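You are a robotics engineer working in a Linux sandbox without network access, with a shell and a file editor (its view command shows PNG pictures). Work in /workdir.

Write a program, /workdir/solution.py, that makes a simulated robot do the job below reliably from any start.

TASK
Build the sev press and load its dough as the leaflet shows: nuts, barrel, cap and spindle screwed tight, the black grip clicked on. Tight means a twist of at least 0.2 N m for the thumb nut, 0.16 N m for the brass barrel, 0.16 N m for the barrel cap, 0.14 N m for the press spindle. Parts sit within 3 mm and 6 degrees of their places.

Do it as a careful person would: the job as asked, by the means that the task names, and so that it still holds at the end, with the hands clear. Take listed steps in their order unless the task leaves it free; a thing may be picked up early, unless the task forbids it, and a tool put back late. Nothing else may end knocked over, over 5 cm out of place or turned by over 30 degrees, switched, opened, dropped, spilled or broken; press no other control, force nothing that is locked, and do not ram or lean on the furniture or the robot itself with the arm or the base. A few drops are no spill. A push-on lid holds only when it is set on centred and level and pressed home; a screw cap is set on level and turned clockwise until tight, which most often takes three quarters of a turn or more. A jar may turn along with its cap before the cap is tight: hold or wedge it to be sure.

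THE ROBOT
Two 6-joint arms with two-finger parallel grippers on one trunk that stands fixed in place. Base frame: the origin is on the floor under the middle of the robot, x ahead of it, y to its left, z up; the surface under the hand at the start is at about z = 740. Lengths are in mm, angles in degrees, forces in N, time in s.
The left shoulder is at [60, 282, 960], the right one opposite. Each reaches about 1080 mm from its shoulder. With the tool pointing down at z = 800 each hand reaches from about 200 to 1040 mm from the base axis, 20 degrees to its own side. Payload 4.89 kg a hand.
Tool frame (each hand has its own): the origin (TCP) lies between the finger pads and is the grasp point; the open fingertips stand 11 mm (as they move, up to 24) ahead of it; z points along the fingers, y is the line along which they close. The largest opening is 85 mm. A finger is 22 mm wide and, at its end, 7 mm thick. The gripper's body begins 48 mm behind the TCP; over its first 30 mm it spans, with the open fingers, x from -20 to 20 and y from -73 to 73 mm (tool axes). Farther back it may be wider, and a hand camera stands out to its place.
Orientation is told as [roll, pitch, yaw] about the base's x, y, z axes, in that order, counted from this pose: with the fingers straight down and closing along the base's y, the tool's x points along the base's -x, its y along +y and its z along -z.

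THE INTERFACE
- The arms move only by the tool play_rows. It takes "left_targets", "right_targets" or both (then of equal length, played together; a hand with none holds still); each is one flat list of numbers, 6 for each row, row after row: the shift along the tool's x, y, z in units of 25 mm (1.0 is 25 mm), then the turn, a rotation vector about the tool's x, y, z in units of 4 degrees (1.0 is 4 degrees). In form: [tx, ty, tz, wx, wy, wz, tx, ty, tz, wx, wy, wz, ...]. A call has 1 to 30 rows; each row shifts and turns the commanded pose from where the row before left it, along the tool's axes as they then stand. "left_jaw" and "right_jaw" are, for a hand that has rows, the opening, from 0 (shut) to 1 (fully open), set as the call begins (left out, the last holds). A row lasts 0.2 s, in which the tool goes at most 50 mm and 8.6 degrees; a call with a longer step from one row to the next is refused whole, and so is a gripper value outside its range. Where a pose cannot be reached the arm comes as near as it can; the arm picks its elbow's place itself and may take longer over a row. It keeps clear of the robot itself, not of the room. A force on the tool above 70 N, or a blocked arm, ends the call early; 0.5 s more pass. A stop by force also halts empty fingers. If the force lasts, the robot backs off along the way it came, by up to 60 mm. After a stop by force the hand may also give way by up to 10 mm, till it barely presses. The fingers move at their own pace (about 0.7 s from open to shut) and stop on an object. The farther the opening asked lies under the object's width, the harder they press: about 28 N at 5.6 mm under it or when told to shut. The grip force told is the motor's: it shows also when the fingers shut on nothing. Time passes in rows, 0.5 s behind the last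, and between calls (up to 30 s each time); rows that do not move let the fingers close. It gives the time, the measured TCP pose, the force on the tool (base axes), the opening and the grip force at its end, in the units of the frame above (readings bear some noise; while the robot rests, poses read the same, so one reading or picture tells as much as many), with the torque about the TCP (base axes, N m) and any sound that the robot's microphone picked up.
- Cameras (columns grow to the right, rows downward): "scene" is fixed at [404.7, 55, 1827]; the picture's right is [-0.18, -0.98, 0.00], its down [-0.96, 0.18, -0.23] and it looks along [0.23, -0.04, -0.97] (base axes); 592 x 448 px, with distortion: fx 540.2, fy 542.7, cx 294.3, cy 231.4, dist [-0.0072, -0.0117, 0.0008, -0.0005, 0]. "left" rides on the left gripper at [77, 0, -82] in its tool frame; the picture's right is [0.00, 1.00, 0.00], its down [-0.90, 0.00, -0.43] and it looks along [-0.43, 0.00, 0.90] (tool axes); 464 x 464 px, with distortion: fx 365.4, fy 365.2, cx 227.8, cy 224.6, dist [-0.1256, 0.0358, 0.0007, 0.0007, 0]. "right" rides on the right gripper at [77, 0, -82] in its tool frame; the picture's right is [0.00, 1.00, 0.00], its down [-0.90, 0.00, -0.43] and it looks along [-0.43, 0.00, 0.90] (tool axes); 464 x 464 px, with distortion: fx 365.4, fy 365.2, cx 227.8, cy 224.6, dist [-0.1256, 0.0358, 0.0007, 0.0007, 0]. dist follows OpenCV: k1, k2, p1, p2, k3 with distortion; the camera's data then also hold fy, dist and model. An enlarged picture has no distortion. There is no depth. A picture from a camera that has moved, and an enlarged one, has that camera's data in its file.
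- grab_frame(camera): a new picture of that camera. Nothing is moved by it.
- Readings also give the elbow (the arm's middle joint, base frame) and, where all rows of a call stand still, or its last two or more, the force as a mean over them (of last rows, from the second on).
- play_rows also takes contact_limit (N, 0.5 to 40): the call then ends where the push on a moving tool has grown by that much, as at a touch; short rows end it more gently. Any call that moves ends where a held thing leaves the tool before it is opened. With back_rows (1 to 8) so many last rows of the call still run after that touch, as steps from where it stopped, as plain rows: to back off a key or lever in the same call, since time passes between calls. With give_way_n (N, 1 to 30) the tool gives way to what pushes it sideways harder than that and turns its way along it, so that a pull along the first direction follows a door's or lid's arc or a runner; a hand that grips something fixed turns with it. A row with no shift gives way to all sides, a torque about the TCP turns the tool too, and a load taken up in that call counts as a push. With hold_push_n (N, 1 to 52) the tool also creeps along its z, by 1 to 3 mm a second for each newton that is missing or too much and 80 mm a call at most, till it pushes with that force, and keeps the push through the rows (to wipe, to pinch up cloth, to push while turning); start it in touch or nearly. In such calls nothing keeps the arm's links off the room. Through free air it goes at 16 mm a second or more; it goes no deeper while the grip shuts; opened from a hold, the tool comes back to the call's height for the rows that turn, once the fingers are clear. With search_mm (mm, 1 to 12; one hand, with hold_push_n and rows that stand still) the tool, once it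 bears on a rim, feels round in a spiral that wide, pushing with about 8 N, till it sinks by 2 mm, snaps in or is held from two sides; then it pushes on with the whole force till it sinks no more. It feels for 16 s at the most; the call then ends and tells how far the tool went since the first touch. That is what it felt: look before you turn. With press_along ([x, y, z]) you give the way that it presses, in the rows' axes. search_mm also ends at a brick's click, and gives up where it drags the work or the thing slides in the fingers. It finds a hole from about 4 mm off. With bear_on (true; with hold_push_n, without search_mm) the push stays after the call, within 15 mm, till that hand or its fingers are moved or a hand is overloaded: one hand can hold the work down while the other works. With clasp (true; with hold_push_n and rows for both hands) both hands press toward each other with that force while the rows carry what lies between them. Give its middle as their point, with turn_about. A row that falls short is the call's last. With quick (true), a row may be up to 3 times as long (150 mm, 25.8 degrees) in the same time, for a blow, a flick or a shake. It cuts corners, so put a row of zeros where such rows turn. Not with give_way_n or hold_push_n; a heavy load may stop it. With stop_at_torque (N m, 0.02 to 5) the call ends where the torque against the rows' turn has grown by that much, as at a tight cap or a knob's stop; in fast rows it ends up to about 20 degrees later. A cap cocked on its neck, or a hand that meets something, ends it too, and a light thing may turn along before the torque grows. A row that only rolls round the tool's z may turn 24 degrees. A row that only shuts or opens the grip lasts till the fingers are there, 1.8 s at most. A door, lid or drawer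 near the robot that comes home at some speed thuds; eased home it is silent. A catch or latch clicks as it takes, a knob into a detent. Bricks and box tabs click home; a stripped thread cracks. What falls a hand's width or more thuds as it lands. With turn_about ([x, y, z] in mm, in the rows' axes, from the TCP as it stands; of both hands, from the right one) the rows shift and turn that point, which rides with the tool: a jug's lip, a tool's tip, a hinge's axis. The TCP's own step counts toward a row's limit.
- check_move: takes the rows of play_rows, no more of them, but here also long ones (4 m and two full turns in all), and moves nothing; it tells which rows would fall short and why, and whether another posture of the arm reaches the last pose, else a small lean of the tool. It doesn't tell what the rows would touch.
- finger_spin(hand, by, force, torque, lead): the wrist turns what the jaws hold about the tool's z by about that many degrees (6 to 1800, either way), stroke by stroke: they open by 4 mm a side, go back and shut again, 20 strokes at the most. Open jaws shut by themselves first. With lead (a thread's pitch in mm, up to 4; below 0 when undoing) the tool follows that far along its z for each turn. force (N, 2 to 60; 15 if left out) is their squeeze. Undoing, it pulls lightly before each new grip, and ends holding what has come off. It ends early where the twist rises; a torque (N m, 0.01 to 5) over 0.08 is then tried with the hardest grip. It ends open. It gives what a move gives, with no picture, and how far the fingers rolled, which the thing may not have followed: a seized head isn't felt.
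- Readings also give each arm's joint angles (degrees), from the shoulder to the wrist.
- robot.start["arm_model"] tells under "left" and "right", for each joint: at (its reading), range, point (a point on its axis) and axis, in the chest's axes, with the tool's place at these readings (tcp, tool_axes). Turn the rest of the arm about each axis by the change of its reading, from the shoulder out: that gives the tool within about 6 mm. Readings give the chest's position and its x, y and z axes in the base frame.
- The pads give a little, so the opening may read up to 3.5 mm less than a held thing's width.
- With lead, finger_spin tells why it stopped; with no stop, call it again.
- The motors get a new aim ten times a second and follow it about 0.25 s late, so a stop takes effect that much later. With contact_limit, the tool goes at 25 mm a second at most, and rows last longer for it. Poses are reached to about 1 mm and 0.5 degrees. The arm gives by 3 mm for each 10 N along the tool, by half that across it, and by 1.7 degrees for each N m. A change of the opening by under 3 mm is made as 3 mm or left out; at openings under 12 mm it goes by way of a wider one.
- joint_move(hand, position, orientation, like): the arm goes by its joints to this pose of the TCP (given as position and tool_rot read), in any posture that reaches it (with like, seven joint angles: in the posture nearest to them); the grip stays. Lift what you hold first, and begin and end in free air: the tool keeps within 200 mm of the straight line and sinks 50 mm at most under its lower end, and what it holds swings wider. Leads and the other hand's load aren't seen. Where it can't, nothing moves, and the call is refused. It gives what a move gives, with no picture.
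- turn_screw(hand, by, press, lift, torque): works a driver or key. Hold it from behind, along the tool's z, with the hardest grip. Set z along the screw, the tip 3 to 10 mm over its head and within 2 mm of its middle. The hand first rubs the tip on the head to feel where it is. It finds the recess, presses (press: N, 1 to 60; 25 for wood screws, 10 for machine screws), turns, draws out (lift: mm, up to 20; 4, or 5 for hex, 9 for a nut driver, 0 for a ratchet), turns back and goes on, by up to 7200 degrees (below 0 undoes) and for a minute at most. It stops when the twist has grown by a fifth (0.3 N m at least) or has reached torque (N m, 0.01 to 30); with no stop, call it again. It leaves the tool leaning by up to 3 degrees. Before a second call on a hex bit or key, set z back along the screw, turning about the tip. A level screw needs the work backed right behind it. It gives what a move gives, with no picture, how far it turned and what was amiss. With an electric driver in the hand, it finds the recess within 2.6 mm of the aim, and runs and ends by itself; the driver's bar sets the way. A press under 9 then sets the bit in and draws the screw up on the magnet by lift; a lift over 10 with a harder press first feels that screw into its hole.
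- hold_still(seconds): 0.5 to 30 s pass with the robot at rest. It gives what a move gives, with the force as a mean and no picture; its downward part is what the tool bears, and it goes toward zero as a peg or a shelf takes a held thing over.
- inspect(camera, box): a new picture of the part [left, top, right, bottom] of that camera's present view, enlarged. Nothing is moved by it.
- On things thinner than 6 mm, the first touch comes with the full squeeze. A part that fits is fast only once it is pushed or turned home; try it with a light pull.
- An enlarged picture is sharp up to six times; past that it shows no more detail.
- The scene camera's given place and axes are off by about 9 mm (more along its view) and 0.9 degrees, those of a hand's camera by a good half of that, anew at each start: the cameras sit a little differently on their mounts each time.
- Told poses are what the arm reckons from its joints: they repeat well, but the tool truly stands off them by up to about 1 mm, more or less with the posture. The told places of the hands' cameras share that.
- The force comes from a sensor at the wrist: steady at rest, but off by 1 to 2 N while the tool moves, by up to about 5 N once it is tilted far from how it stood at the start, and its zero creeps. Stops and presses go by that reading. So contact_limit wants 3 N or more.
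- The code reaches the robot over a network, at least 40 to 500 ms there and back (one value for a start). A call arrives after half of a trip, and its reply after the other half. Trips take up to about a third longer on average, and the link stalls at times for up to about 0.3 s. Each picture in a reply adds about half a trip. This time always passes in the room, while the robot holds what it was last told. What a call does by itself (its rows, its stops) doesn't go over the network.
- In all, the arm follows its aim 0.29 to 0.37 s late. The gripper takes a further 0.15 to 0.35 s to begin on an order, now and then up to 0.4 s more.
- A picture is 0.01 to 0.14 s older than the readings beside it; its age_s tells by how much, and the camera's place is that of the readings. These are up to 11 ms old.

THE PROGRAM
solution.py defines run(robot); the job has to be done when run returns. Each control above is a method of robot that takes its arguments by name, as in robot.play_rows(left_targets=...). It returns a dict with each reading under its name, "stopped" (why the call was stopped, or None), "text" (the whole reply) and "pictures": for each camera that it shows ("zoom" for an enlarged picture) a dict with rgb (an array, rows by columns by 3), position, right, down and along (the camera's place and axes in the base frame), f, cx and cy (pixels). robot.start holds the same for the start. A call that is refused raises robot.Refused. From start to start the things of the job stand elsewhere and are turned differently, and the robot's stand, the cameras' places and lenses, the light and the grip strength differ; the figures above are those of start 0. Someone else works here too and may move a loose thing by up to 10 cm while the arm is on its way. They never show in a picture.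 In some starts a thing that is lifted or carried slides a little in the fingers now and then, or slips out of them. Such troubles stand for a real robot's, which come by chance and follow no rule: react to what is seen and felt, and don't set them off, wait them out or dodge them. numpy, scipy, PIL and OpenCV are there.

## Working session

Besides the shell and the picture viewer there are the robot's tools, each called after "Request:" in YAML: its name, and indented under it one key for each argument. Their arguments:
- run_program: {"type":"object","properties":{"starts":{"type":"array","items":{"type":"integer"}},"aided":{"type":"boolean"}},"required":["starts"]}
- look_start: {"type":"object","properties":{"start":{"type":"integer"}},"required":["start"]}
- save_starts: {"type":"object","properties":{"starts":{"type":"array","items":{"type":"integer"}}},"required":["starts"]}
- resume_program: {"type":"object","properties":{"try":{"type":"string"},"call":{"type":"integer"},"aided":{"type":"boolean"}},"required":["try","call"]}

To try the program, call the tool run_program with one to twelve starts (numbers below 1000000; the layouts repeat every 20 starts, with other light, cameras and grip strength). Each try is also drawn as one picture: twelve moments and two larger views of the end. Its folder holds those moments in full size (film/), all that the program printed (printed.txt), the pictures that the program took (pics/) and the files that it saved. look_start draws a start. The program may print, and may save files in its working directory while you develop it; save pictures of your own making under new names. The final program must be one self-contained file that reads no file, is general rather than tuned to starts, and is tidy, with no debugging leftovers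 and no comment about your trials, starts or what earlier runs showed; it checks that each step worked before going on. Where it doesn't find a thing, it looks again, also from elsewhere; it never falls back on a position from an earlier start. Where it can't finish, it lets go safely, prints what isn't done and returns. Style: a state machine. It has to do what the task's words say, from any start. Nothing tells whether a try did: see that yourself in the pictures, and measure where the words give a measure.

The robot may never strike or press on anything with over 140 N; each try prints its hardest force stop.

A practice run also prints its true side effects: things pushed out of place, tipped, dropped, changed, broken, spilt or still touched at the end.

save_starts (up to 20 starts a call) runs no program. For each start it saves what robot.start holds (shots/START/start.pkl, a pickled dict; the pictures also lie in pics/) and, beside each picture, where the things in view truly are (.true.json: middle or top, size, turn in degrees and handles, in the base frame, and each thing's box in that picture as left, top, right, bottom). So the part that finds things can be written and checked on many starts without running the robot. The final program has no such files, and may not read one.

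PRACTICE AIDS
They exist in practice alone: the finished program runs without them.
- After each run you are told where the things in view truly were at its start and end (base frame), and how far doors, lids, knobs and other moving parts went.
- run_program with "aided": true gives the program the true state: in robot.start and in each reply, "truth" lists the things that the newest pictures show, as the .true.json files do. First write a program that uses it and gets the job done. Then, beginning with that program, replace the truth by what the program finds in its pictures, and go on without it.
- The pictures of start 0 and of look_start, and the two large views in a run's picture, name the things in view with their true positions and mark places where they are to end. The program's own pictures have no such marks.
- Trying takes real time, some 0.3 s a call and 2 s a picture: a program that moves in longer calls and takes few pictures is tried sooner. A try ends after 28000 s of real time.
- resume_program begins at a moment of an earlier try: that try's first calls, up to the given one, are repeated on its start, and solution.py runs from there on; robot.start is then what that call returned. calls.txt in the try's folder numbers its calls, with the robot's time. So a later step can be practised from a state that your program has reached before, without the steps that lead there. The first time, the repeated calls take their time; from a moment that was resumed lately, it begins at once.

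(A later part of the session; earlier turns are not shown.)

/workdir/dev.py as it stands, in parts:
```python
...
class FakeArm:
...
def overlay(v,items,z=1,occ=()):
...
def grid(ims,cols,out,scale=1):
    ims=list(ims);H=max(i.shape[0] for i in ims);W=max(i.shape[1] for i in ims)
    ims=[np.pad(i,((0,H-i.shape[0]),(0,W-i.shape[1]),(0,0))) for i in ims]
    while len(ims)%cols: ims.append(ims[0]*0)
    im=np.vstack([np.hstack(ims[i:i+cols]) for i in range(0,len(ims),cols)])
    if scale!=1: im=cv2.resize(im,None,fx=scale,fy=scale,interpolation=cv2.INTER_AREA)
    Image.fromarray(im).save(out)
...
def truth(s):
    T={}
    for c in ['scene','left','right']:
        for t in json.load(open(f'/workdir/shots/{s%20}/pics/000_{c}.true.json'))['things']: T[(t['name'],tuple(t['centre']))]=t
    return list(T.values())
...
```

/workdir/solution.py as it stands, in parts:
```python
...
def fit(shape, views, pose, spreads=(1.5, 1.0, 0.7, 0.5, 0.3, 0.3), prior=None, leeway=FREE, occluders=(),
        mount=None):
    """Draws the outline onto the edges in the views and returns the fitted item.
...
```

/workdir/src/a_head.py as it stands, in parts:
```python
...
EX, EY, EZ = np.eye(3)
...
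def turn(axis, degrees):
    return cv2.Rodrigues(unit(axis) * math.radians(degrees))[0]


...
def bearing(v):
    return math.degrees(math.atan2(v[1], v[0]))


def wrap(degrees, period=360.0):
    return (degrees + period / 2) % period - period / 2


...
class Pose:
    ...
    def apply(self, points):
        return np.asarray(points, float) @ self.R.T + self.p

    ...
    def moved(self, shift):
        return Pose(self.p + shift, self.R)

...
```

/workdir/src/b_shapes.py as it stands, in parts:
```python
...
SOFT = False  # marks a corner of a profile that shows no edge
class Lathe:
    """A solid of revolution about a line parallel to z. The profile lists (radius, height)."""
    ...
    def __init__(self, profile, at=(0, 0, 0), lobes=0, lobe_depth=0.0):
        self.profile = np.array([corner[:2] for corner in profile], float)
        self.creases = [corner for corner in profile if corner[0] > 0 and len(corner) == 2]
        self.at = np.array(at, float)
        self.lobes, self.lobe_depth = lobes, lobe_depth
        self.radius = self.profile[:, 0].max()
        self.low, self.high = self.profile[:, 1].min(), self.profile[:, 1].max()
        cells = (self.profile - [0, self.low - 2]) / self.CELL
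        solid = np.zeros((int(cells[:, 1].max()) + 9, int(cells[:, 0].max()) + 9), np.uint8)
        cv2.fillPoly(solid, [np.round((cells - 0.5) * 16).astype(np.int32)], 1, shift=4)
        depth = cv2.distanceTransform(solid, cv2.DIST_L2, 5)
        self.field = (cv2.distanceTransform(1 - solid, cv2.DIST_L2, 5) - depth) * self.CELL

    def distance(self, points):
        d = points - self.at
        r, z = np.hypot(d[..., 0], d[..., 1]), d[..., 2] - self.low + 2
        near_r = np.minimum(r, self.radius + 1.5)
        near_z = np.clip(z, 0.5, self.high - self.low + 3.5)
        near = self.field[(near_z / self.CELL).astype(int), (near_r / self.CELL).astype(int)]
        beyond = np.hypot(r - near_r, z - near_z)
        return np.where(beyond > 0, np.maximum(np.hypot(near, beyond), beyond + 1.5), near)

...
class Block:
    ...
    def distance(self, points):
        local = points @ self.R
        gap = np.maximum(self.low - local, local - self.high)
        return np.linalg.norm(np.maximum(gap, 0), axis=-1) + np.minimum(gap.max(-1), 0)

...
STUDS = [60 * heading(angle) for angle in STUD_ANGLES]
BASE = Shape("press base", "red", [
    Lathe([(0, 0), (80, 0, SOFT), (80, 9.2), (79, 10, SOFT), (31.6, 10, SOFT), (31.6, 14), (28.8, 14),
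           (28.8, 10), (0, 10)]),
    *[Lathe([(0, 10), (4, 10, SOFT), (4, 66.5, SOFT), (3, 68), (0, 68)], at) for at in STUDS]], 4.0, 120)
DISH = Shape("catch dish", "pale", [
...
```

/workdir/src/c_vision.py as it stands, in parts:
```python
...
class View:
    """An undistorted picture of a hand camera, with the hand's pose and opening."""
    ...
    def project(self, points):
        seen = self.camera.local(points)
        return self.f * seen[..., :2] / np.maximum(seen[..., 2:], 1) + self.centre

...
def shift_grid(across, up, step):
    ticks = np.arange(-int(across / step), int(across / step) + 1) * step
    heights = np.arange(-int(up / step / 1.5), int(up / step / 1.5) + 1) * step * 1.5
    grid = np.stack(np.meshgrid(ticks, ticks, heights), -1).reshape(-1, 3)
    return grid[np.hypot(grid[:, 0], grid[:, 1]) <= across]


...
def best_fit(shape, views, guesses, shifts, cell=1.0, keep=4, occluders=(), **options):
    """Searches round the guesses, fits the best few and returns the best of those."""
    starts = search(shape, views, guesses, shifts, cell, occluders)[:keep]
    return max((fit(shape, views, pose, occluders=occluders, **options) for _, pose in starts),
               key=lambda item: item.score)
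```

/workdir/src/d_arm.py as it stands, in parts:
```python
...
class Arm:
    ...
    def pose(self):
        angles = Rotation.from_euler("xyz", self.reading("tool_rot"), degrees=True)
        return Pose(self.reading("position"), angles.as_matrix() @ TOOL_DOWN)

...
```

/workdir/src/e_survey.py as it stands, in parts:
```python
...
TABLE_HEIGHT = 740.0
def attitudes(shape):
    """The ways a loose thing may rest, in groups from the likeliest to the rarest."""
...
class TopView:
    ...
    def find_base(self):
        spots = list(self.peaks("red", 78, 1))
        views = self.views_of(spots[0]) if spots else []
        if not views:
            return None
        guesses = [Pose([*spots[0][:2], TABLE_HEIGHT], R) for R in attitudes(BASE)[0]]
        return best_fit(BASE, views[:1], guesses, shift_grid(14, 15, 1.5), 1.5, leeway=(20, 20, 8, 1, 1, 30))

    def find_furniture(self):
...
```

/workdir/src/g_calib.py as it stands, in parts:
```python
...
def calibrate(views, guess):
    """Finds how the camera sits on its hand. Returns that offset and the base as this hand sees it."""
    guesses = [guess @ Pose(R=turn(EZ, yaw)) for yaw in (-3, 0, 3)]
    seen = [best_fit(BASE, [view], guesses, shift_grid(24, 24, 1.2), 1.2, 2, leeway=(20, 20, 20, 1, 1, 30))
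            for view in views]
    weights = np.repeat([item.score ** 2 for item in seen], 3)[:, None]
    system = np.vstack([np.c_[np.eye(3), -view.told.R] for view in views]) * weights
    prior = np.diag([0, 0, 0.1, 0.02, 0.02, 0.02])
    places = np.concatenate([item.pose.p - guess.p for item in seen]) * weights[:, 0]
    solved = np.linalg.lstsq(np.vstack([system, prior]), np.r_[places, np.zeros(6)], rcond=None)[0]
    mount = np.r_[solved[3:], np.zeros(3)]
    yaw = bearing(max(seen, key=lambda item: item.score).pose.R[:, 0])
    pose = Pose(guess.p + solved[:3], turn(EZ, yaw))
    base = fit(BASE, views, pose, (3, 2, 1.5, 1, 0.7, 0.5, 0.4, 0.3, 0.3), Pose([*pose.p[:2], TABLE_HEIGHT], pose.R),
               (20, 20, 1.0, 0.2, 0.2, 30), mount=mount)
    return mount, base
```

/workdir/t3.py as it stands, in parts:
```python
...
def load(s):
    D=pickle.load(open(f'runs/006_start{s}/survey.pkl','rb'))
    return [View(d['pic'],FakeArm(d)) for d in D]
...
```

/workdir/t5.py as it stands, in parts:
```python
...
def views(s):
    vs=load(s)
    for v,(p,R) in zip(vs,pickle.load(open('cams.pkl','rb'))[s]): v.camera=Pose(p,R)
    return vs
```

Request:
run_program:
  starts: [0,1,6,10]

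```text
start 0: the program ran to its end; ended at 102 s after 59 calls; force stops 0; side effects: none; picture: runs/012_start0/film.png
truly, at the start (base frame, mm): press base middle [744.0, 36.0, 774.0], turned -112.0 degrees; catch dish middle [752.0, 244.0, 761.0], turned 102.0 degrees; leg sleeve middle [673.0, 207.0, 770.0], turned -170.0 degrees; leg sleeve middle [630.0, 314.0, 770.0], turned 122.0 degrees; leg sleeve middle [666.0, 318.0, 770.0], turned 6.0 degrees; three-armed cradle middle [806.0, 393.0, 763.0], turned -150.0 degrees; steel die middle [635.0, -145.0, 755.0], turned -90.0 degrees; dough roll middle [721.0, -237.0, 768.0], turned 71.0 degrees; white piston middle [725.0, -145.0, 760.0], turned -90.0 degrees; thumb nut middle [625.0, 190.0, 756.0], turned -90.0 degrees; thumb nut middle [625.0, 250.0, 756.0], turned -90.0 degrees; thumb nut middle [581.0, 402.0, 752.0], turned 87.0 degrees; brass barrel middle [818.0, -330.0, 782.0], turned -13.0 degrees; barrel cap middle [640.0, -215.0, 759.0], turned -172.0 degrees; press spindle middle [842.0, -136.0, 760.0], turned -86.0 degrees; black hand grip middle [628.0, -291.0, 762.0], turned 83.0 degrees
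truly, at the end (base frame, mm): press base middle [744.0, 36.0, 774.0], turned -112.0 degrees; catch dish middle [752.0, 244.0, 761.0], turned 102.0 degrees; leg sleeve middle [673.0, 207.0, 770.0], turned -170.0 degrees; leg sleeve middle [630.0, 314.0, 770.0], turned 122.0 degrees; leg sleeve middle [666.0, 318.0, 770.0], turned 6.0 degrees; three-armed cradle middle [806.0, 393.0, 763.0], turned -150.0 degrees; steel die middle [635.0, -145.0, 755.0], turned -90.0 degrees; dough roll middle [721.0, -237.0, 768.0], turned 71.0 degrees; white piston middle [725.0, -145.0, 760.0], turned -90.0 degrees; thumb nut middle [625.0, 190.0, 756.0], turned -90.0 degrees; thumb nut middle [625.0, 250.0, 756.0], turned -90.0 degrees; thumb nut middle [581.0, 402.0, 752.0], turned 87.0 degrees; brass barrel middle [818.0, -330.0, 782.0], turned -13.0 degrees; barrel cap middle [640.0, -215.0, 759.0], turned -172.0 degrees; press spindle middle [842.0, -136.0, 760.0], turned -86.0 degrees; black hand grip middle [628.0, -291.0, 762.0], turned 83.0 degrees
left 5 0.35 [744.5  35.2 740.2] [-1.9  5.3 -9.2] t 43.8
right 5 0.27 [746.2  34.2 740.8] [-1.3 -2.8 13.6] t 86.3

start 1: the program ran to its end; ended at 78 s after 53 calls; force stops 0; side effects: none; picture: runs/012_start1/film.png
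truly, at the start (base frame, mm): press base middle [753.0, 146.0, 774.0], turned -88.0 degrees; catch dish middle [815.0, 310.0, 761.0], turned -90.0 degrees; leg sleeve middle [683.0, 310.0, 770.0], turned 170.0 degrees; leg sleeve middle [720.0, 323.0, 770.0], turned 148.0 degrees; leg sleeve middle [847.0, 374.0, 770.0], turned -102.0 degrees; three-armed cradle middle [691.0, 516.0, 756.0], turned -12.0 degrees; steel die middle [611.0, -56.0, 755.0], turned -47.0 degrees; dough roll middle [747.0, -254.0, 768.0], turned 178.0 degrees; white piston middle [725.0, -45.0, 760.0], turned -90.0 degrees; thumb nut middle [613.0, 246.0, 752.0], turned 4.0 degrees; thumb nut middle [625.0, 350.0, 756.0], turned -90.0 degrees; thumb nut middle [625.0, 410.0, 756.0], turned -90.0 degrees; brass barrel middle [875.0, -158.0, 780.0], turned -134.0 degrees; barrel cap middle [651.0, -148.0, 759.0], turned 88.0 degrees; press spindle middle [854.0, -31.0, 759.0], turned -21.0 degrees; black hand grip middle [460.0, -164.0, 753.0], turned 49.0 degrees
truly, at the end (base frame, mm): press base middle [753.0, 146.0, 774.0], turned -88.0 degrees; catch dish middle [815.0, 310.0, 761.0], turned -90.0 degrees; leg sleeve middle [683.0, 310.0, 770.0], turned 170.0 degrees; leg sleeve middle [720.0, 323.0, 770.0], turned 148.0 degrees; leg sleeve middle [847.0, 374.0, 770.0], turned -102.0 degrees; three-armed cradle middle [691.0, 516.0, 756.0], turned -12.0 degrees; steel die middle [611.0, -56.0, 755.0], turned -47.0 degrees; dough roll middle [747.0, -254.0, 768.0], turned 178.0 degrees; white piston middle [725.0, -45.0, 760.0], turned -90.0 degrees; thumb nut middle [613.0, 246.0, 752.0], turned 4.0 degrees; thumb nut middle [625.0, 350.0, 756.0], turned -90.0 degrees; thumb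 nut middle [625.0, 410.0, 756.0], turned -90.0 degrees; brass barrel middle [875.0, -158.0, 780.0], turned -134.0 degrees; barrel cap middle [651.0, -148.0, 759.0], turned 88.0 degrees; press spindle middle [854.0, -31.0, 759.0], turned -21.0 degrees; black hand grip middle [460.0, -164.0, 753.0], turned 49.0 degrees
left 5 0.42 [753.3 140.6 739.2] [-11.1  -1.2  12.2] t 36.9
right 4 0.36 [754.1 142.9 740.4] [ 4.   4.9 -1.1] t 58.6

start 6: the program ran to its end; ended at 65 s after 55 calls; force stops 0; side effects: none; picture: runs/012_start6/film.png
truly, at the start (base frame, mm): press base middle [739.0, 143.0, 774.0], turned -18.0 degrees; catch dish middle [815.0, 310.0, 761.0], turned -90.0 degrees; leg sleeve middle [748.0, 562.0, 748.0], turned 1.0 degrees; leg sleeve middle [711.0, 390.0, 770.0], turned -10.0 degrees; leg sleeve middle [702.0, 513.0, 770.0], turned -75.0 degrees; three-armed cradle middle [795.0, 445.0, 764.0], turned -90.0 degrees; steel die middle [635.0, -45.0, 755.0], turned -90.0 degrees; dough roll middle [775.0, -256.0, 768.0], turned 59.0 degrees; white piston middle [725.0, -45.0, 760.0], turned -90.0 degrees; thumb nut middle [625.0, 290.0, 756.0], turned -90.0 degrees; thumb nut middle [625.0, 350.0, 756.0], turned -90.0 degrees; thumb nut middle [627.0, 476.0, 756.0], turned 118.0 degrees; brass barrel middle [809.0, -137.0, 782.0], turned -84.0 degrees; barrel cap middle [640.0, -135.0, 759.0], turned -90.0 degrees; press spindle middle [827.0, 60.0, 751.0], turned -61.0 degrees; black hand grip middle [547.0, -140.0, 753.0], turned -28.0 degrees
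truly, at the end (base frame, mm): press base middle [739.0, 143.0, 774.0], turned -18.0 degrees; catch dish middle [815.0, 310.0, 761.0], turned -90.0 degrees; leg sleeve middle [748.0, 562.0, 748.0], turned 1.0 degrees; leg sleeve middle [711.0, 390.0, 770.0], turned -10.0 degrees; leg sleeve middle [702.0, 513.0, 770.0], turned -75.0 degrees; three-armed cradle middle [795.0, 445.0, 764.0], turned -90.0 degrees; steel die middle [635.0, -45.0, 755.0], turned -90.0 degrees; white piston middle [725.0, -45.0, 760.0], turned -90.0 degrees; thumb nut middle [625.0, 290.0, 756.0], turned -90.0 degrees; thumb nut middle [625.0, 350.0, 756.0], turned -90.0 degrees; thumb nut middle [627.0, 476.0, 756.0], turned 118.0 degrees; brass barrel middle [809.0, -137.0, 782.0], turned -84.0 degrees; barrel cap middle [640.0, -135.0, 759.0], turned -90.0 degrees; press spindle middle [827.0, 60.0, 751.0], turned -61.0 degrees; black hand grip middle [547.0, -140.0, 753.0], turned -28.0 degrees; sev press leaflet middle [984.0, 120.0, 873.0], turned -89.0 degrees
left 5 0.3 [744.3 134.6 739.5] [-7.1  6.2 -5.9] t 26.6
right 5 0.25 [738.4 137.5 739.7] [-7.   5.7  0.4] t 54.3

start 10: the program ran to its end; ended at 74 s after 63 calls; force stops 0; side effects: none; picture: runs/012_start10/film.png
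truly, at the start (base frame, mm): press base middle [750.0, 98.0, 774.0], turned -87.0 degrees; catch dish middle [815.0, 260.0, 761.0], turned -90.0 degrees; leg sleeve middle [676.0, 255.0, 770.0], turned 160.0 degrees; leg sleeve middle [750.0, 267.0, 770.0], turned 38.0 degrees; leg sleeve middle [678.0, 301.0, 770.0], turned 94.0 degrees; three-armed cradle middle [824.0, 412.0, 761.0], turned -128.0 degrees; steel die middle [604.0, -97.0, 755.0], turned -38.0 degrees; dough roll middle [909.0, -182.0, 759.0], turned -88.0 degrees; white piston middle [803.0, -37.0, 756.0], turned 17.0 degrees; thumb nut middle [625.0, 240.0, 756.0], turned -90.0 degrees; thumb nut middle [625.0, 300.0, 756.0], turned -90.0 degrees; thumb nut middle [625.0, 342.0, 756.0], turned -21.0 degrees; brass barrel middle [676.0, -263.0, 782.0], turned 87.0 degrees; barrel cap middle [640.0, -185.0, 759.0], turned -90.0 degrees; press spindle middle [767.0, -96.0, 760.0], turned 36.0 degrees; black hand grip middle [561.0, -223.0, 753.0], turned 88.0 degrees
truly, at the end (base frame, mm): press base middle [750.0, 98.0, 774.0], turned -87.0 degrees; catch dish middle [815.0, 260.0, 761.0], turned -90.0 degrees; leg sleeve middle [676.0, 255.0, 770.0], turned 160.0 degrees; leg sleeve middle [750.0, 267.0, 770.0], turned 38.0 degrees; leg sleeve middle [678.0, 301.0, 770.0], turned 94.0 degrees; three-armed cradle middle [824.0, 412.0, 761.0], turned -128.0 degrees; steel die middle [604.0, -97.0, 755.0], turned -38.0 degrees; dough roll middle [909.0, -182.0, 759.0], turned -88.0 degrees; white piston middle [803.0, -37.0, 756.0], turned 17.0 degrees; thumb nut middle [625.0, 240.0, 756.0], turned -90.0 degrees; thumb nut middle [625.0, 300.0, 756.0], turned -90.0 degrees; thumb nut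 middle [625.0, 342.0, 756.0], turned -21.0 degrees; brass barrel middle [676.0, -263.0, 782.0], turned 87.0 degrees; barrel cap middle [640.0, -185.0, 759.0], turned -90.0 degrees; press spindle middle [767.0, -96.0, 760.0], turned 36.0 degrees; barrel board middle [730.0, -185.0, 754.0], turned -90.0 degrees
left 5 0.27 [752.2  93.  741.6] [-2.1  5.3  3.2] t 29.4
right 5 0.24 [749.7  91.7 740.1] [-2.2  0.6  1.9] t 54.3
```

```bash
cd /workdir && cat > data.py <<'E'
exec(open('dev.py').read())
def unpack(d,mount=None):
    a=FakeArm(dict(h=d['h'],p=d['tp'],R=d['tR']),mount,d['w'])
    return View(dict(rgb=d['rgb'],position=d['p'],right=d['R'][:,0],down=d['R'][:,1],along=d['R'][:,2],f=d['f'],cx=d['c'][0],cy=d['c'][1]),a)
def data(s):
    return pickle.load(open(sorted(glob.glob(f'runs/*_start{s}/data.pkl'))[-1],'rb'))
def true_base(s):
    b=[t for t in truth(s) if t['name']=='press base'][0]
    return Pose([*b['centre'][:2],740],turn(EZ,b['yaw']))
E
cat > t10.py <<'E'
exec(open('data.py').read())
D=data(6);ims=[]
for h in('left','right'):
    vs=[unpack(d) for d in D['cal',h]]
    g=true_base(6)
    guesses=[g @ Pose(R=turn(EZ, yaw)) for yaw in (-3, 0, 3)]
    for v in vs:
        it=best_fit(BASE, [v], guesses, shift_grid(24, 24, 1.2), 1.2, 2, leeway=(20, 20, 20, 1, 1, 30))
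        print(h,v.size,round(v.f),round(it.score,2),(it.pose.p-g.p).round(1),v.told.R.T@(it.pose.p-g.p))
        ims.append(overlay(v,[it]))
grid(ims[:3]+ims[3:5]+ims[8:9],3,'v/a.png',.75)
E
python t10.py
```

```text
left [464 464] 424 0.2 [-1.2 -4.5 15.3] [  1.19377766   2.43494505 -15.79458035]
left [464 464] 423 0.4 [  6.6   2.2 -11. ] [ 3.50439311  0.7292747  12.51476275]
left [464 464] 426 0.27 [ -3.2 -10.2 -21.7] [ 0.6661767   0.39936208 24.17765532]
left [464 464] 434 0.28 [ 13.5 -19.1 -19.7] [ 2.71707427  1.21378389 30.40988353]
left [464 464] 581 0.18 [ 0.3  3.8 18.4] [  3.73632813   3.53783206 -18.07349068]
right [464 464] 422 0.17 [ 3.4 -7.3 21.6] [  2.35031587   2.39793272 -22.79570454]
right [464 464] 424 0.18 [-8.3 -1.6 22. ] [  2.96851807   2.29098191 -23.2710959 ]
right [464 464] 424 0.29 [ 10.5  -7.7 -19.1] [ 7.08451033  1.64808132 21.88405024]
right [464 464] 434 0.27 [-0.5  3.7 -0.3] [ 3.72427811 -0.554054   -0.17315937]
right [464 464] 589 0.24 [-10.8  -8.8  22.5] [  6.18932098  -8.6940716  -24.22448312]
```

View /workdir/v/a.png

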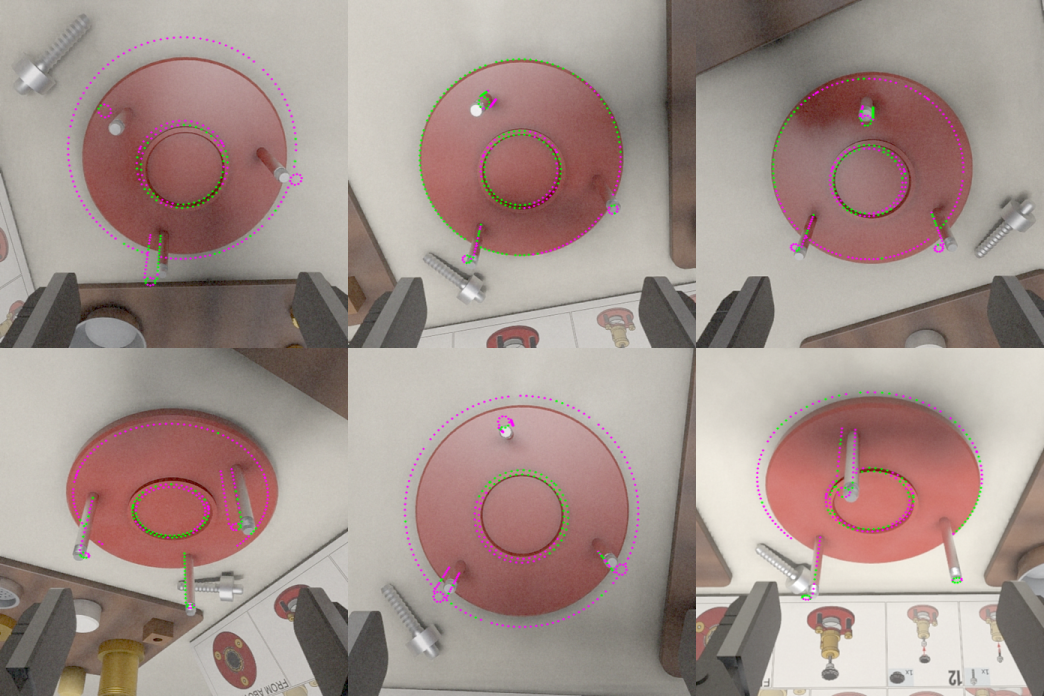

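```bash
cd /workdir && python - <<'E'
s=open('src/g_calib.py').read()
s=s.replace("""    guesses = [guess @ Pose(R=turn(EZ, yaw)) for yaw in (-3, 0, 3)]
    seen = [best_fit(BASE, [view], guesses, shift_grid(24, 24, 1.2), 1.2, 2, leeway=(20, 20, 20, 1, 1, 30))
""","""    guesses = [guess @ Pose(height * EZ, turn(EZ, yaw)) for yaw in (-2, 2) for height in range(-15, 16, 3)]
    seen = [best_fit(BASE, [view], guesses, shift_grid(26, 0, 1.0), 1.2, 2, leeway=(20, 20, 20, 1, 1, 30))
""")
open('src/g_calib.py','w').write(s)
s=open('src/e_survey.py').read()
s=s.replace("""        guesses = [Pose([*spots[0][:2], TABLE_HEIGHT], R) for R in attitudes(BASE)[0]]
        return best_fit(BASE, views[:1], guesses, shift_grid(14, 15, 1.5), 1.5, leeway=(20, 20, 8, 1, 1, 30))
""","""        guesses = [Pose([*spots[0][:2], TABLE_HEIGHT + up], R) for R in attitudes(BASE)[0] for up in (-8, 0, 8)]
        return best_fit(BASE, views[:1], guesses, shift_grid(16, 0, 1.0), 1.5, leeway=(20, 20, 8, 1, 1, 30))
""")
open('src/e_survey.py','w').write(s)
E
cat > t10.py <<'E'
exec(open('data.py').read())
for s in (0,1,6,10):
  D=data(s);ims=[]
  for h in('left','right'):
    vs=[unpack(d) for d in D['cal',h]]
    g=true_base(s);t=time.time()
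    m,b=calibrate(vs,g.moved([4,-5,0]))
    print(s,h,round(b.score,2),(b.pose.p-g.p).round(1),round(wrap(bearing(b.pose.R[:,0])-bearing(g.R[:,0])),1),m[:3].round(1),np.degrees(m[3:]).round(2),round(time.time()-t,1))
    if s==6: 
        ims+=[overlay(v,[b],2) for v in (vs[1],vs[3])]
  if s==6: grid(ims,2,'v/a.png',.8)
E
python t10.py
```

```text
0 left 0.74 [-0.3  2.1 -0.4] 0.4 [1.2 2.6 0.1] [ 0.36  0.05 -0.12] 0.8
0 right 0.69 [-0.3  1.6  0.2] 0.3 [ 1.2 -1.3  2.4] [-0.13  0.4   0.16] 0.8
1 left 0.76 [-0.8 -0.8  0.2] -0.3 [-6.6 -3.5 10.7] [ 0.35 -0.1  -0.22] 0.8
1 right 0.72 [-1.  -1.1  0.6] -0.2 [ 2.  4. -0.] [-0.08  0.05 -0.08] 0.6
6 left 0.73 [ 0.1  0.3 -0.1] 0.4 [-4.2 -2.6 -9.4] [-0.09  0.03  0.17] 0.8
6 right 0.74 [0.8 0.2 1.2] 0.2 [ -8.6   1.  -10. ] [0.18 0.57 0.02] 0.8
10 left 0.72 [-0.4 -0.1 -0.2] 0.4 [2.6 2.1 5.2] [ 0.14  0.19 -0.22] 0.8
10 right 0.74 [-1.  -0.7  0.6] 0.4 [ 3.2 -4.4 -1.5] [ 0.16 -0.14 -0.08] 0.8
```

View /workdir/v/a.png

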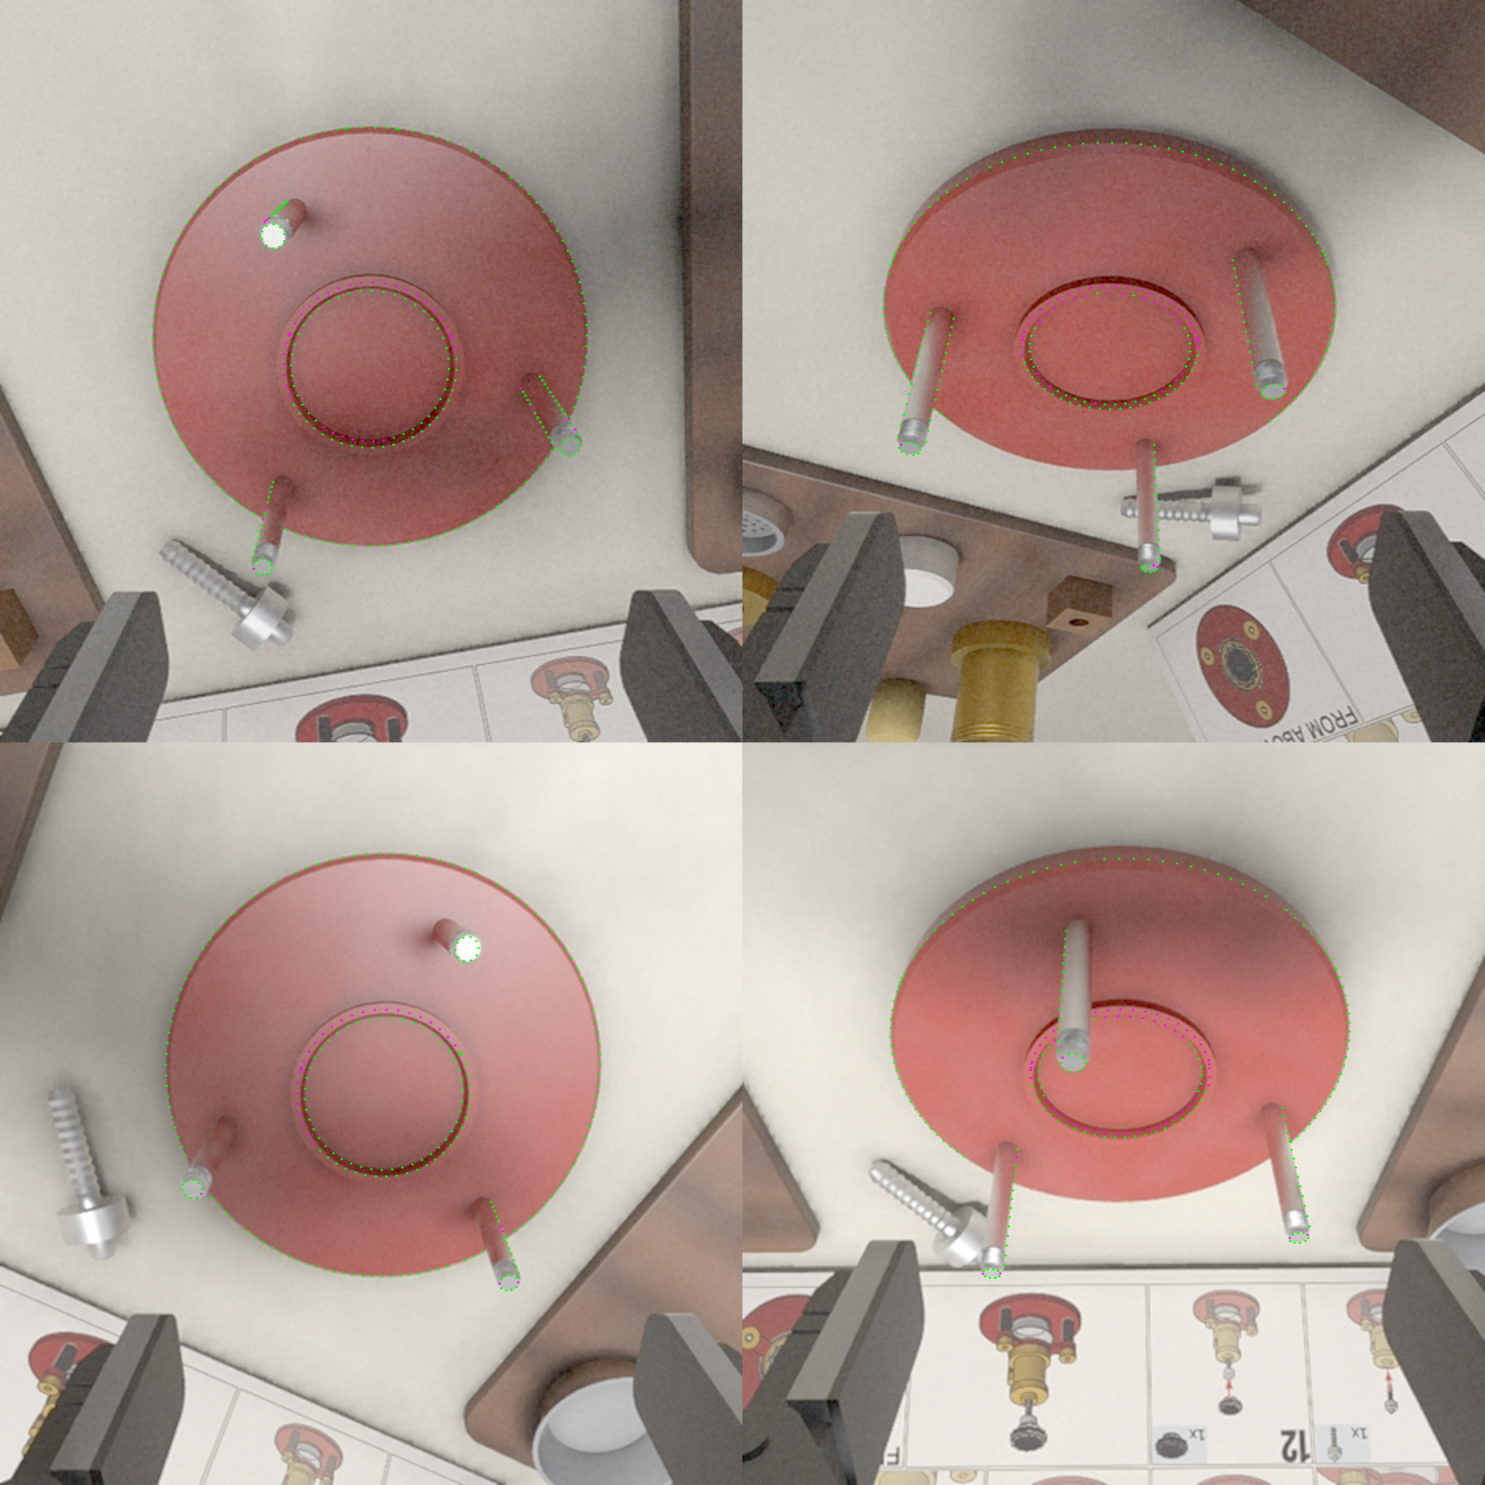

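```bash
cd /workdir && cat > t11.py <<'E'
exec(open('data.py').read())
sets=[]
for s in (0,1,6,10):
  D=data(s)
  for h in('left','right'):
    vs=[unpack(d) for d in D['cal',h]]
    m,b=calibrate(vs,true_base(s));sets.append((vs,b))
def rzmap(sets,ats,rs,zs,n=72):
    M=np.zeros((len(zs),len(rs)));a=np.arange(n)*2*np.pi/n
    for vs,b in sets:
        for v in vs:
            gx,gy=cv2.Sobel(v.image,-1,1,0)/8,cv2.Sobel(v.image,-1,0,1)/8
            for at in ats:
                P=np.stack(np.broadcast_arrays(rs[None,:,None]*np.cos(a),rs[None,:,None]*np.sin(a),zs[:,None,None]),-1)+at
                T=np.stack([-np.sin(a),np.cos(a),0*a],-1)
                uv=v.project(b.pose.apply(P));t=v.project(b.pose.apply(P+.1*T))-uv;nn=t[...,::-1]*[1,-1];nn/=np.linalg.norm(nn,axis=-1,keepdims=True)
                u=uv.reshape(-1,n,2).astype(np.float32);nn=nn.reshape(-1,n,2)
                g=np.linalg.norm(cv2.remap(gx,u,None,1)*nn[...,:1]+cv2.remap(gy,u,None,1)*nn[...,1:],axis=-1)
                M+=np.sqrt(g).mean(1).reshape(M.shape)
    return M
from scipy.ndimage import maximum_filter
ims=[]
for ats,rs,zs in (([np.zeros(3)],np.arange(72,84,.1),np.arange(-2,16,.1)),([np.zeros(3)],np.arange(25,37,.1),np.arange(4,22,.1)),(STUDS,np.arange(.5,6.5,.05),np.arange(54,72,.1))):
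    M=rzmap(sets,ats,rs,zs)
    pk=np.argwhere(M==maximum_filter(M,9))
    print(sorted([(round(M[i,j]/M.max(),2),round(rs[j],2),round(zs[i],2)) for i,j in pk],reverse=True)[:7])
    ims.append(cv2.resize(cv2.applyColorMap(((M-M.min())/np.ptp(M)*255).astype(np.uint8),cv2.COLORMAP_JET)[::-1,:,::-1],None,fx=2.5,fy=2.5))
grid(ims,3,'v/a.png')
E
python t11.py | sed 's/np.float64//g'
```

```text
[((1.0), (80.0), (9.4)), ((0.78), (78.2), (12.0)), ((0.2), (74.5), (3.2)), ((0.2), (74.3), (2.3)), ((0.2), (73.4), (0.7)), ((0.2), (72.5), (-0.3)), ((0.2), (72.0), (-2.0))]
[((1.0), (30.6), (15.4)), ((0.92), (28.9), (12.4)), ((0.9), (29.9), (10.0)), ((0.83), (29.7), (17.9)), ((0.7), (32.6), (10.0)), ((0.7), (32.5), (9.2)), ((0.53), (33.8), (15.6))]
[((1.0), (3.05), (67.9)), ((0.86), (4.15), (60.5)), ((0.82), (3.85), (66.3)), ((0.63), (0.5), (57.4)), ((0.62), (2.25), (62.0)), ((0.61), (0.5), (54.7)), ((0.58), (0.5), (63.3))]
```

View /workdir/v/a.png

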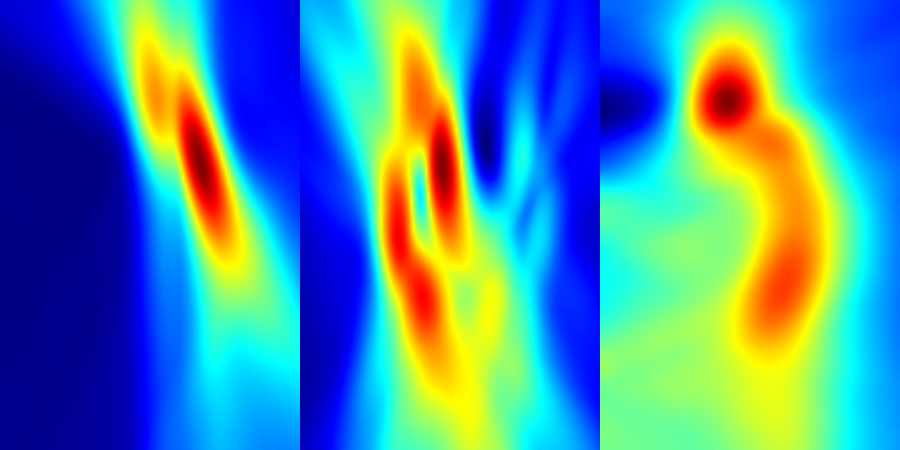

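```bash
cd /workdir && python - <<'E'
s=open('src/b_shapes.py').read()
old=s[s.index("        cells = (self.profile - [0, self.low - 2])"):s.index("    def distance(self, points):\n        d = points - self.at")]
new='''        z, r = np.mgrid[self.low - 2:self.high + 2:self.CELL, 0:self.radius + 2:self.CELL] + self.CELL / 2
        cells, nearest, inside = np.stack([r, z], -1), np.inf, False
        for a, b in zip(self.profile, np.roll(self.profile, -1, axis=0)):
            if a[0] > 0 or b[0] > 0:
                t = np.clip((cells - a) @ (b - a) / ((b - a) @ (b - a)), 0, 1)
                nearest = np.minimum(nearest, np.linalg.norm(cells - a - t[..., None] * (b - a), axis=-1))
                inside ^= ((a[1] > z) != (b[1] > z)) & (r < a[0] + (z - a[1]) * (b - a)[0] / ((b - a)[1] + 1e-9))
        self.field = np.where(inside, -nearest, nearest)  # the signed distance over height and radius

'''
s=s.replace(old,new)
s=s.replace("""    Lathe([(0, 0), (80, 0, SOFT), (80, 9.2), (79, 10, SOFT), (31.6, 10, SOFT), (31.6, 14), (28.8, 14),
           (28.8, 10), (0, 10)]),
    *[Lathe([(0, 10), (4, 10, SOFT), (4, 66.5, SOFT), (3, 68), (0, 68)], at) for at in STUDS]], 4.0, 120)""",
"""    Lathe([(0, 0), (80, 0), (80, 10), (78, 12), (33, 12, SOFT), (33, 16), (30, 16), (30, 12), (0, 12)]),
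    *[Lathe([(0, 12), (4, 12, SOFT), (4, 67, SOFT), (3, 68), (0, 68)], at) for at in STUDS]], 4.0, 120)""")
open('src/b_shapes.py','w').write(s)
E
python t10.py; python t11.py | sed 's/np.float64//g'; python t10.py >/dev/null
```

```text
0 left 0.62 [-0.3  2.  -0.9] 0.4 [1.2 2.3 0.5] [ 0.33  0.04 -0.07] 1.2
0 right 0.61 [-0.2  1.5  0.8] 0.4 [ 1.4 -1.1  1.8] [-0.11  0.37  0.1 ] 1.2
1 left 0.64 [-0.8 -0.8 -0.6] -0.3 [-6.8 -4.1 11.2] [ 0.28 -0.07 -0.21] 1.6
1 right 0.49 [-1.3 -0.5 -1. ] -0.7 [2.4 4.9 2.2] [ 0.25 -0.03  0.15] 1.5
6 left 0.62 [ 0.1  0.3 -0.9] 0.4 [-4.2 -3.3 -8.9] [-0.19  0.04  0.18] 1.9
6 right 0.63 [0.7 0.2 0.8] 0.3 [-8.7  0.5 -9.9] [ 0.1   0.61 -0.01] 1.4
10 left 0.6 [-0.4 -0.1 -0.9] 0.4 [2.5 1.6 5.6] [ 0.06  0.22 -0.23] 1.8
10 right 0.63 [-1.  -0.7  0.1] 0.4 [ 3.2 -4.9 -1.2] [ 0.09 -0.14 -0.1 ] 1.6
[((1.0), (79.9), (9.9)), ((0.83), (78.2), (12.3)), ((0.31), (81.8), (13.7)), ((0.21), (74.4), (2.6)), ((0.21), (72.6), (0.0)), ((0.2), (72.7), (4.8)), ((0.2), (72.0), (9.4))]
[((1.0), (30.6), (15.7)), ((0.93), (28.9), (12.7)), ((0.9), (29.8), (10.4)), ((0.86), (29.8), (17.9)), ((0.71), (32.5), (9.5)), ((0.53), (33.8), (15.9)), ((0.49), (34.5), (12.7))]
[((1.0), (3.05), (68.0)), ((0.86), (4.15), (60.6)), ((0.78), (4.25), (64.7)), ((0.62), (2.35), (62.1)), ((0.62), (0.5), (57.8)), ((0.61), (0.5), (54.7)), ((0.58), (0.5), (63.4))]
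```

View /workdir/v/a.png

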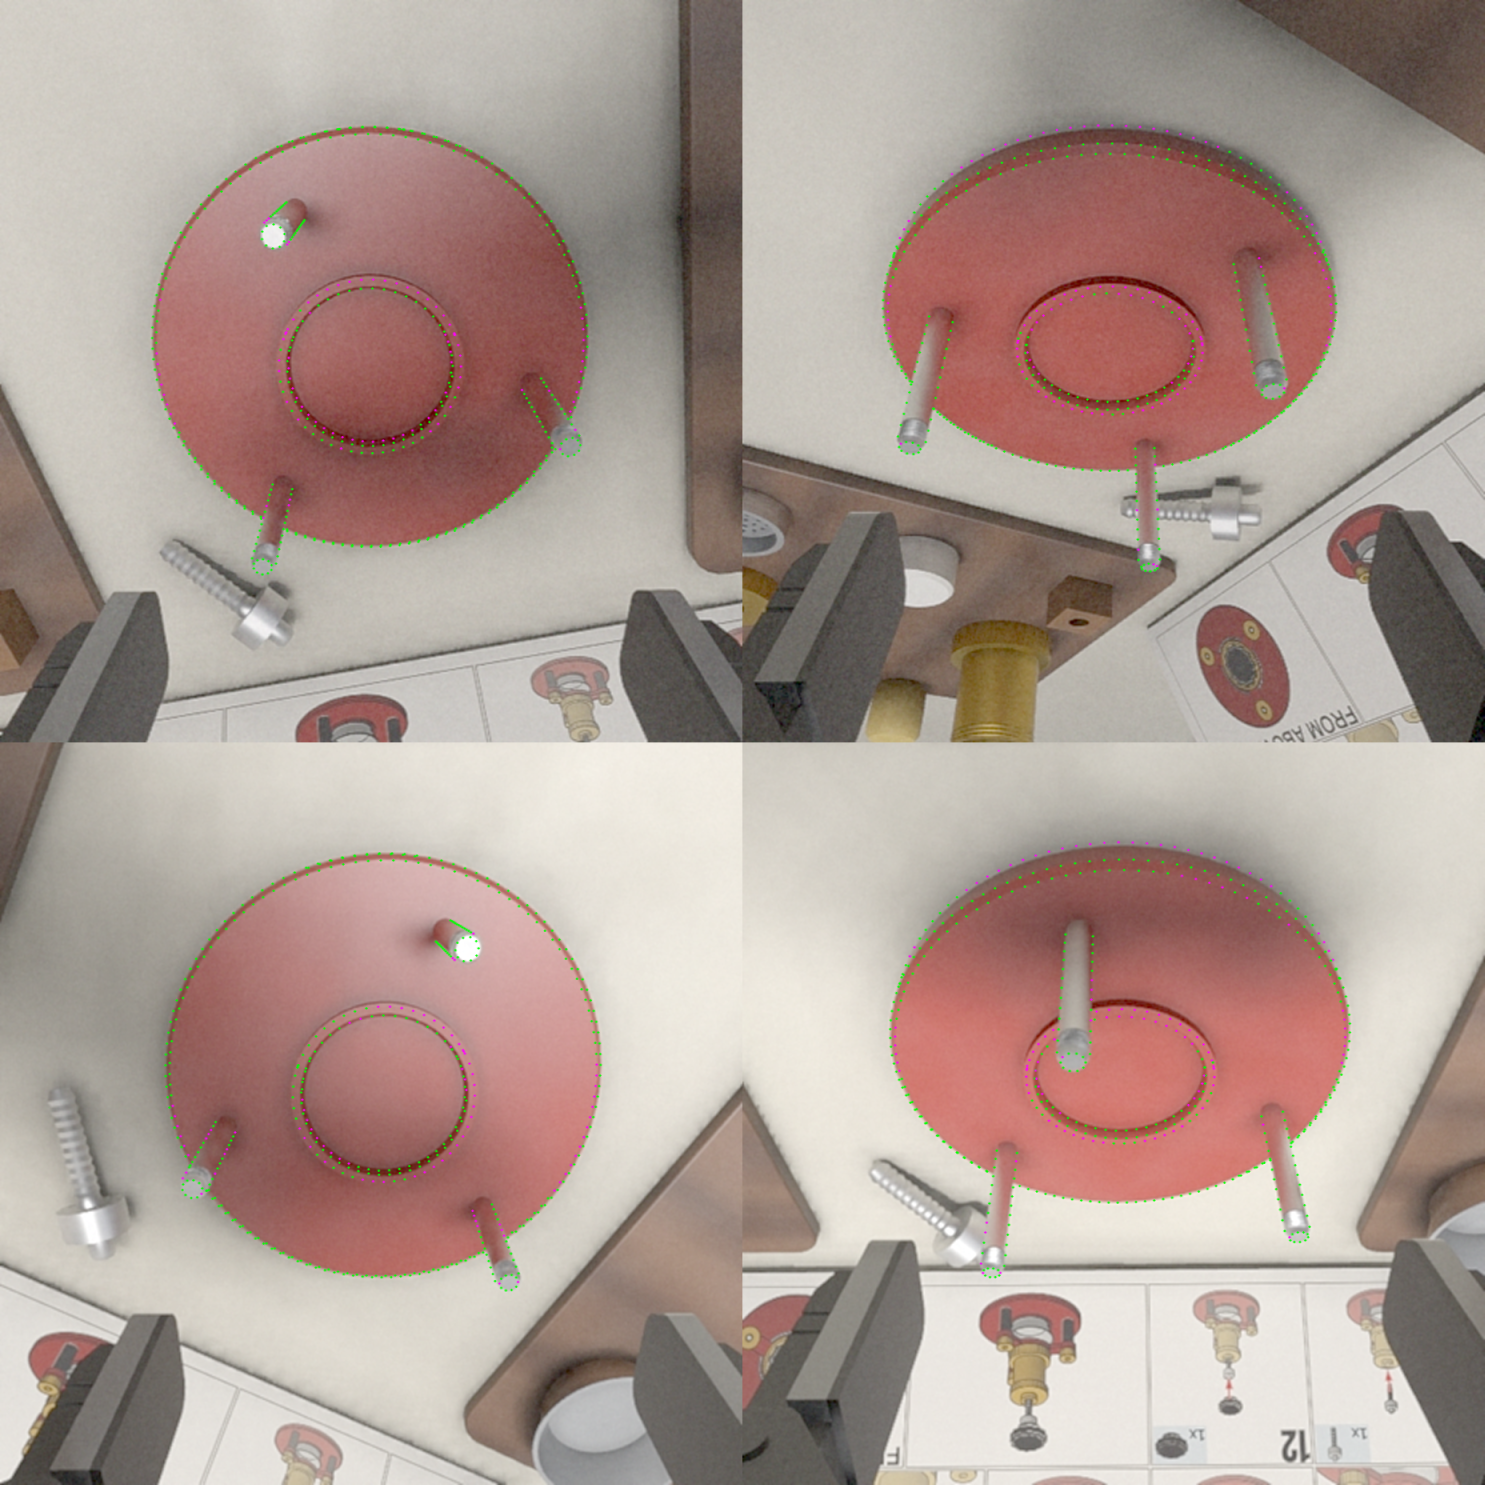

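```bash
cd /workdir && python - <<'E'
s=open('src/b_shapes.py').read()
s=s.replace("""    Lathe([(0, 0), (80, 0), (80, 10), (78, 12), (33, 12, SOFT), (33, 16), (30, 16), (30, 12), (0, 12)]),
""","""    Lathe([(0, 0), (79, 0, SOFT), (80, 1.5), (80, 9.8), (77.6, 12, SOFT), (34.5, 12, SOFT), (33.8, 15.7, SOFT),
           (30.6, 15.7), (29, 12, SOFT), (0, 12)]),
""")
open('src/b_shapes.py','w').write(s)
s=open('src/g_calib.py').read()
old=s[s.index("    mount = np.r_[solved[3:], np.zeros(3)]"):]
new='''    R = turn(EZ, bearing(max(seen, key=lambda item: item.score).pose.R[:, 0]))
    pose, results = Pose(guess.p + solved[:3], R), []
    for spreads in ((3, 2, 1.5, 1), (1.5, 1.5, 1, 1), (1, 1, 0.7, 0.7)):
        mount = np.r_[solved[3:], np.zeros(3)]
        base = fit(BASE, views, pose, spreads + (0.7, 0.5, 0.4, 0.3, 0.3), Pose([*pose.p[:2], TABLE_HEIGHT], R),
                   (20, 20, 1.0, 0.2, 0.2, 30), mount=mount)
        results.append((mount, base))
    return max(results, key=lambda result: result[1].score)
'''
s=s.replace(old,new)
open('src/g_calib.py','w').write(s)
E
python t10.py; cat src/[a-h]_*.py exp/collect.py > solution.py
```

```text
0 left 0.85 [-0.3  2.1 -0.9] 0.4 [1.2 2.3 0.2] [ 0.31  0.05 -0.13] 1.5
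0 right 0.86 [-0.   1.6  1.8] 0.1 [ 1.5 -0.9  0.7] [-0.16  0.33  0.3 ] 1.3
1 left 0.87 [-0.8 -0.8 -0.4] -0.3 [-6.7 -4.  11. ] [ 0.3  -0.08 -0.22] 1.4
1 right 0.79 [-1.  -1.1  0.4] -0.3 [ 2.   3.8 -0.1] [-0.13  0.04 -0.03] 1.1
6 left 0.84 [ 0.1  0.3 -0.7] 0.4 [-4.2 -3.1 -9.1] [-0.17  0.03  0.19] 1.4
6 right 0.84 [0.8 0.2 0.8] 0.2 [ -8.7   0.5 -10. ] [0.09 0.6  0.02] 1.4
10 left 0.83 [-0.5 -0.1 -0.8] 0.4 [2.6 1.7 5.5] [ 0.07  0.2  -0.24] 2.2
10 right 0.84 [-1.  -0.7 -0. ] 0.3 [ 3.3 -4.9 -1.3] [ 0.09 -0.16 -0.07] 2.3
```

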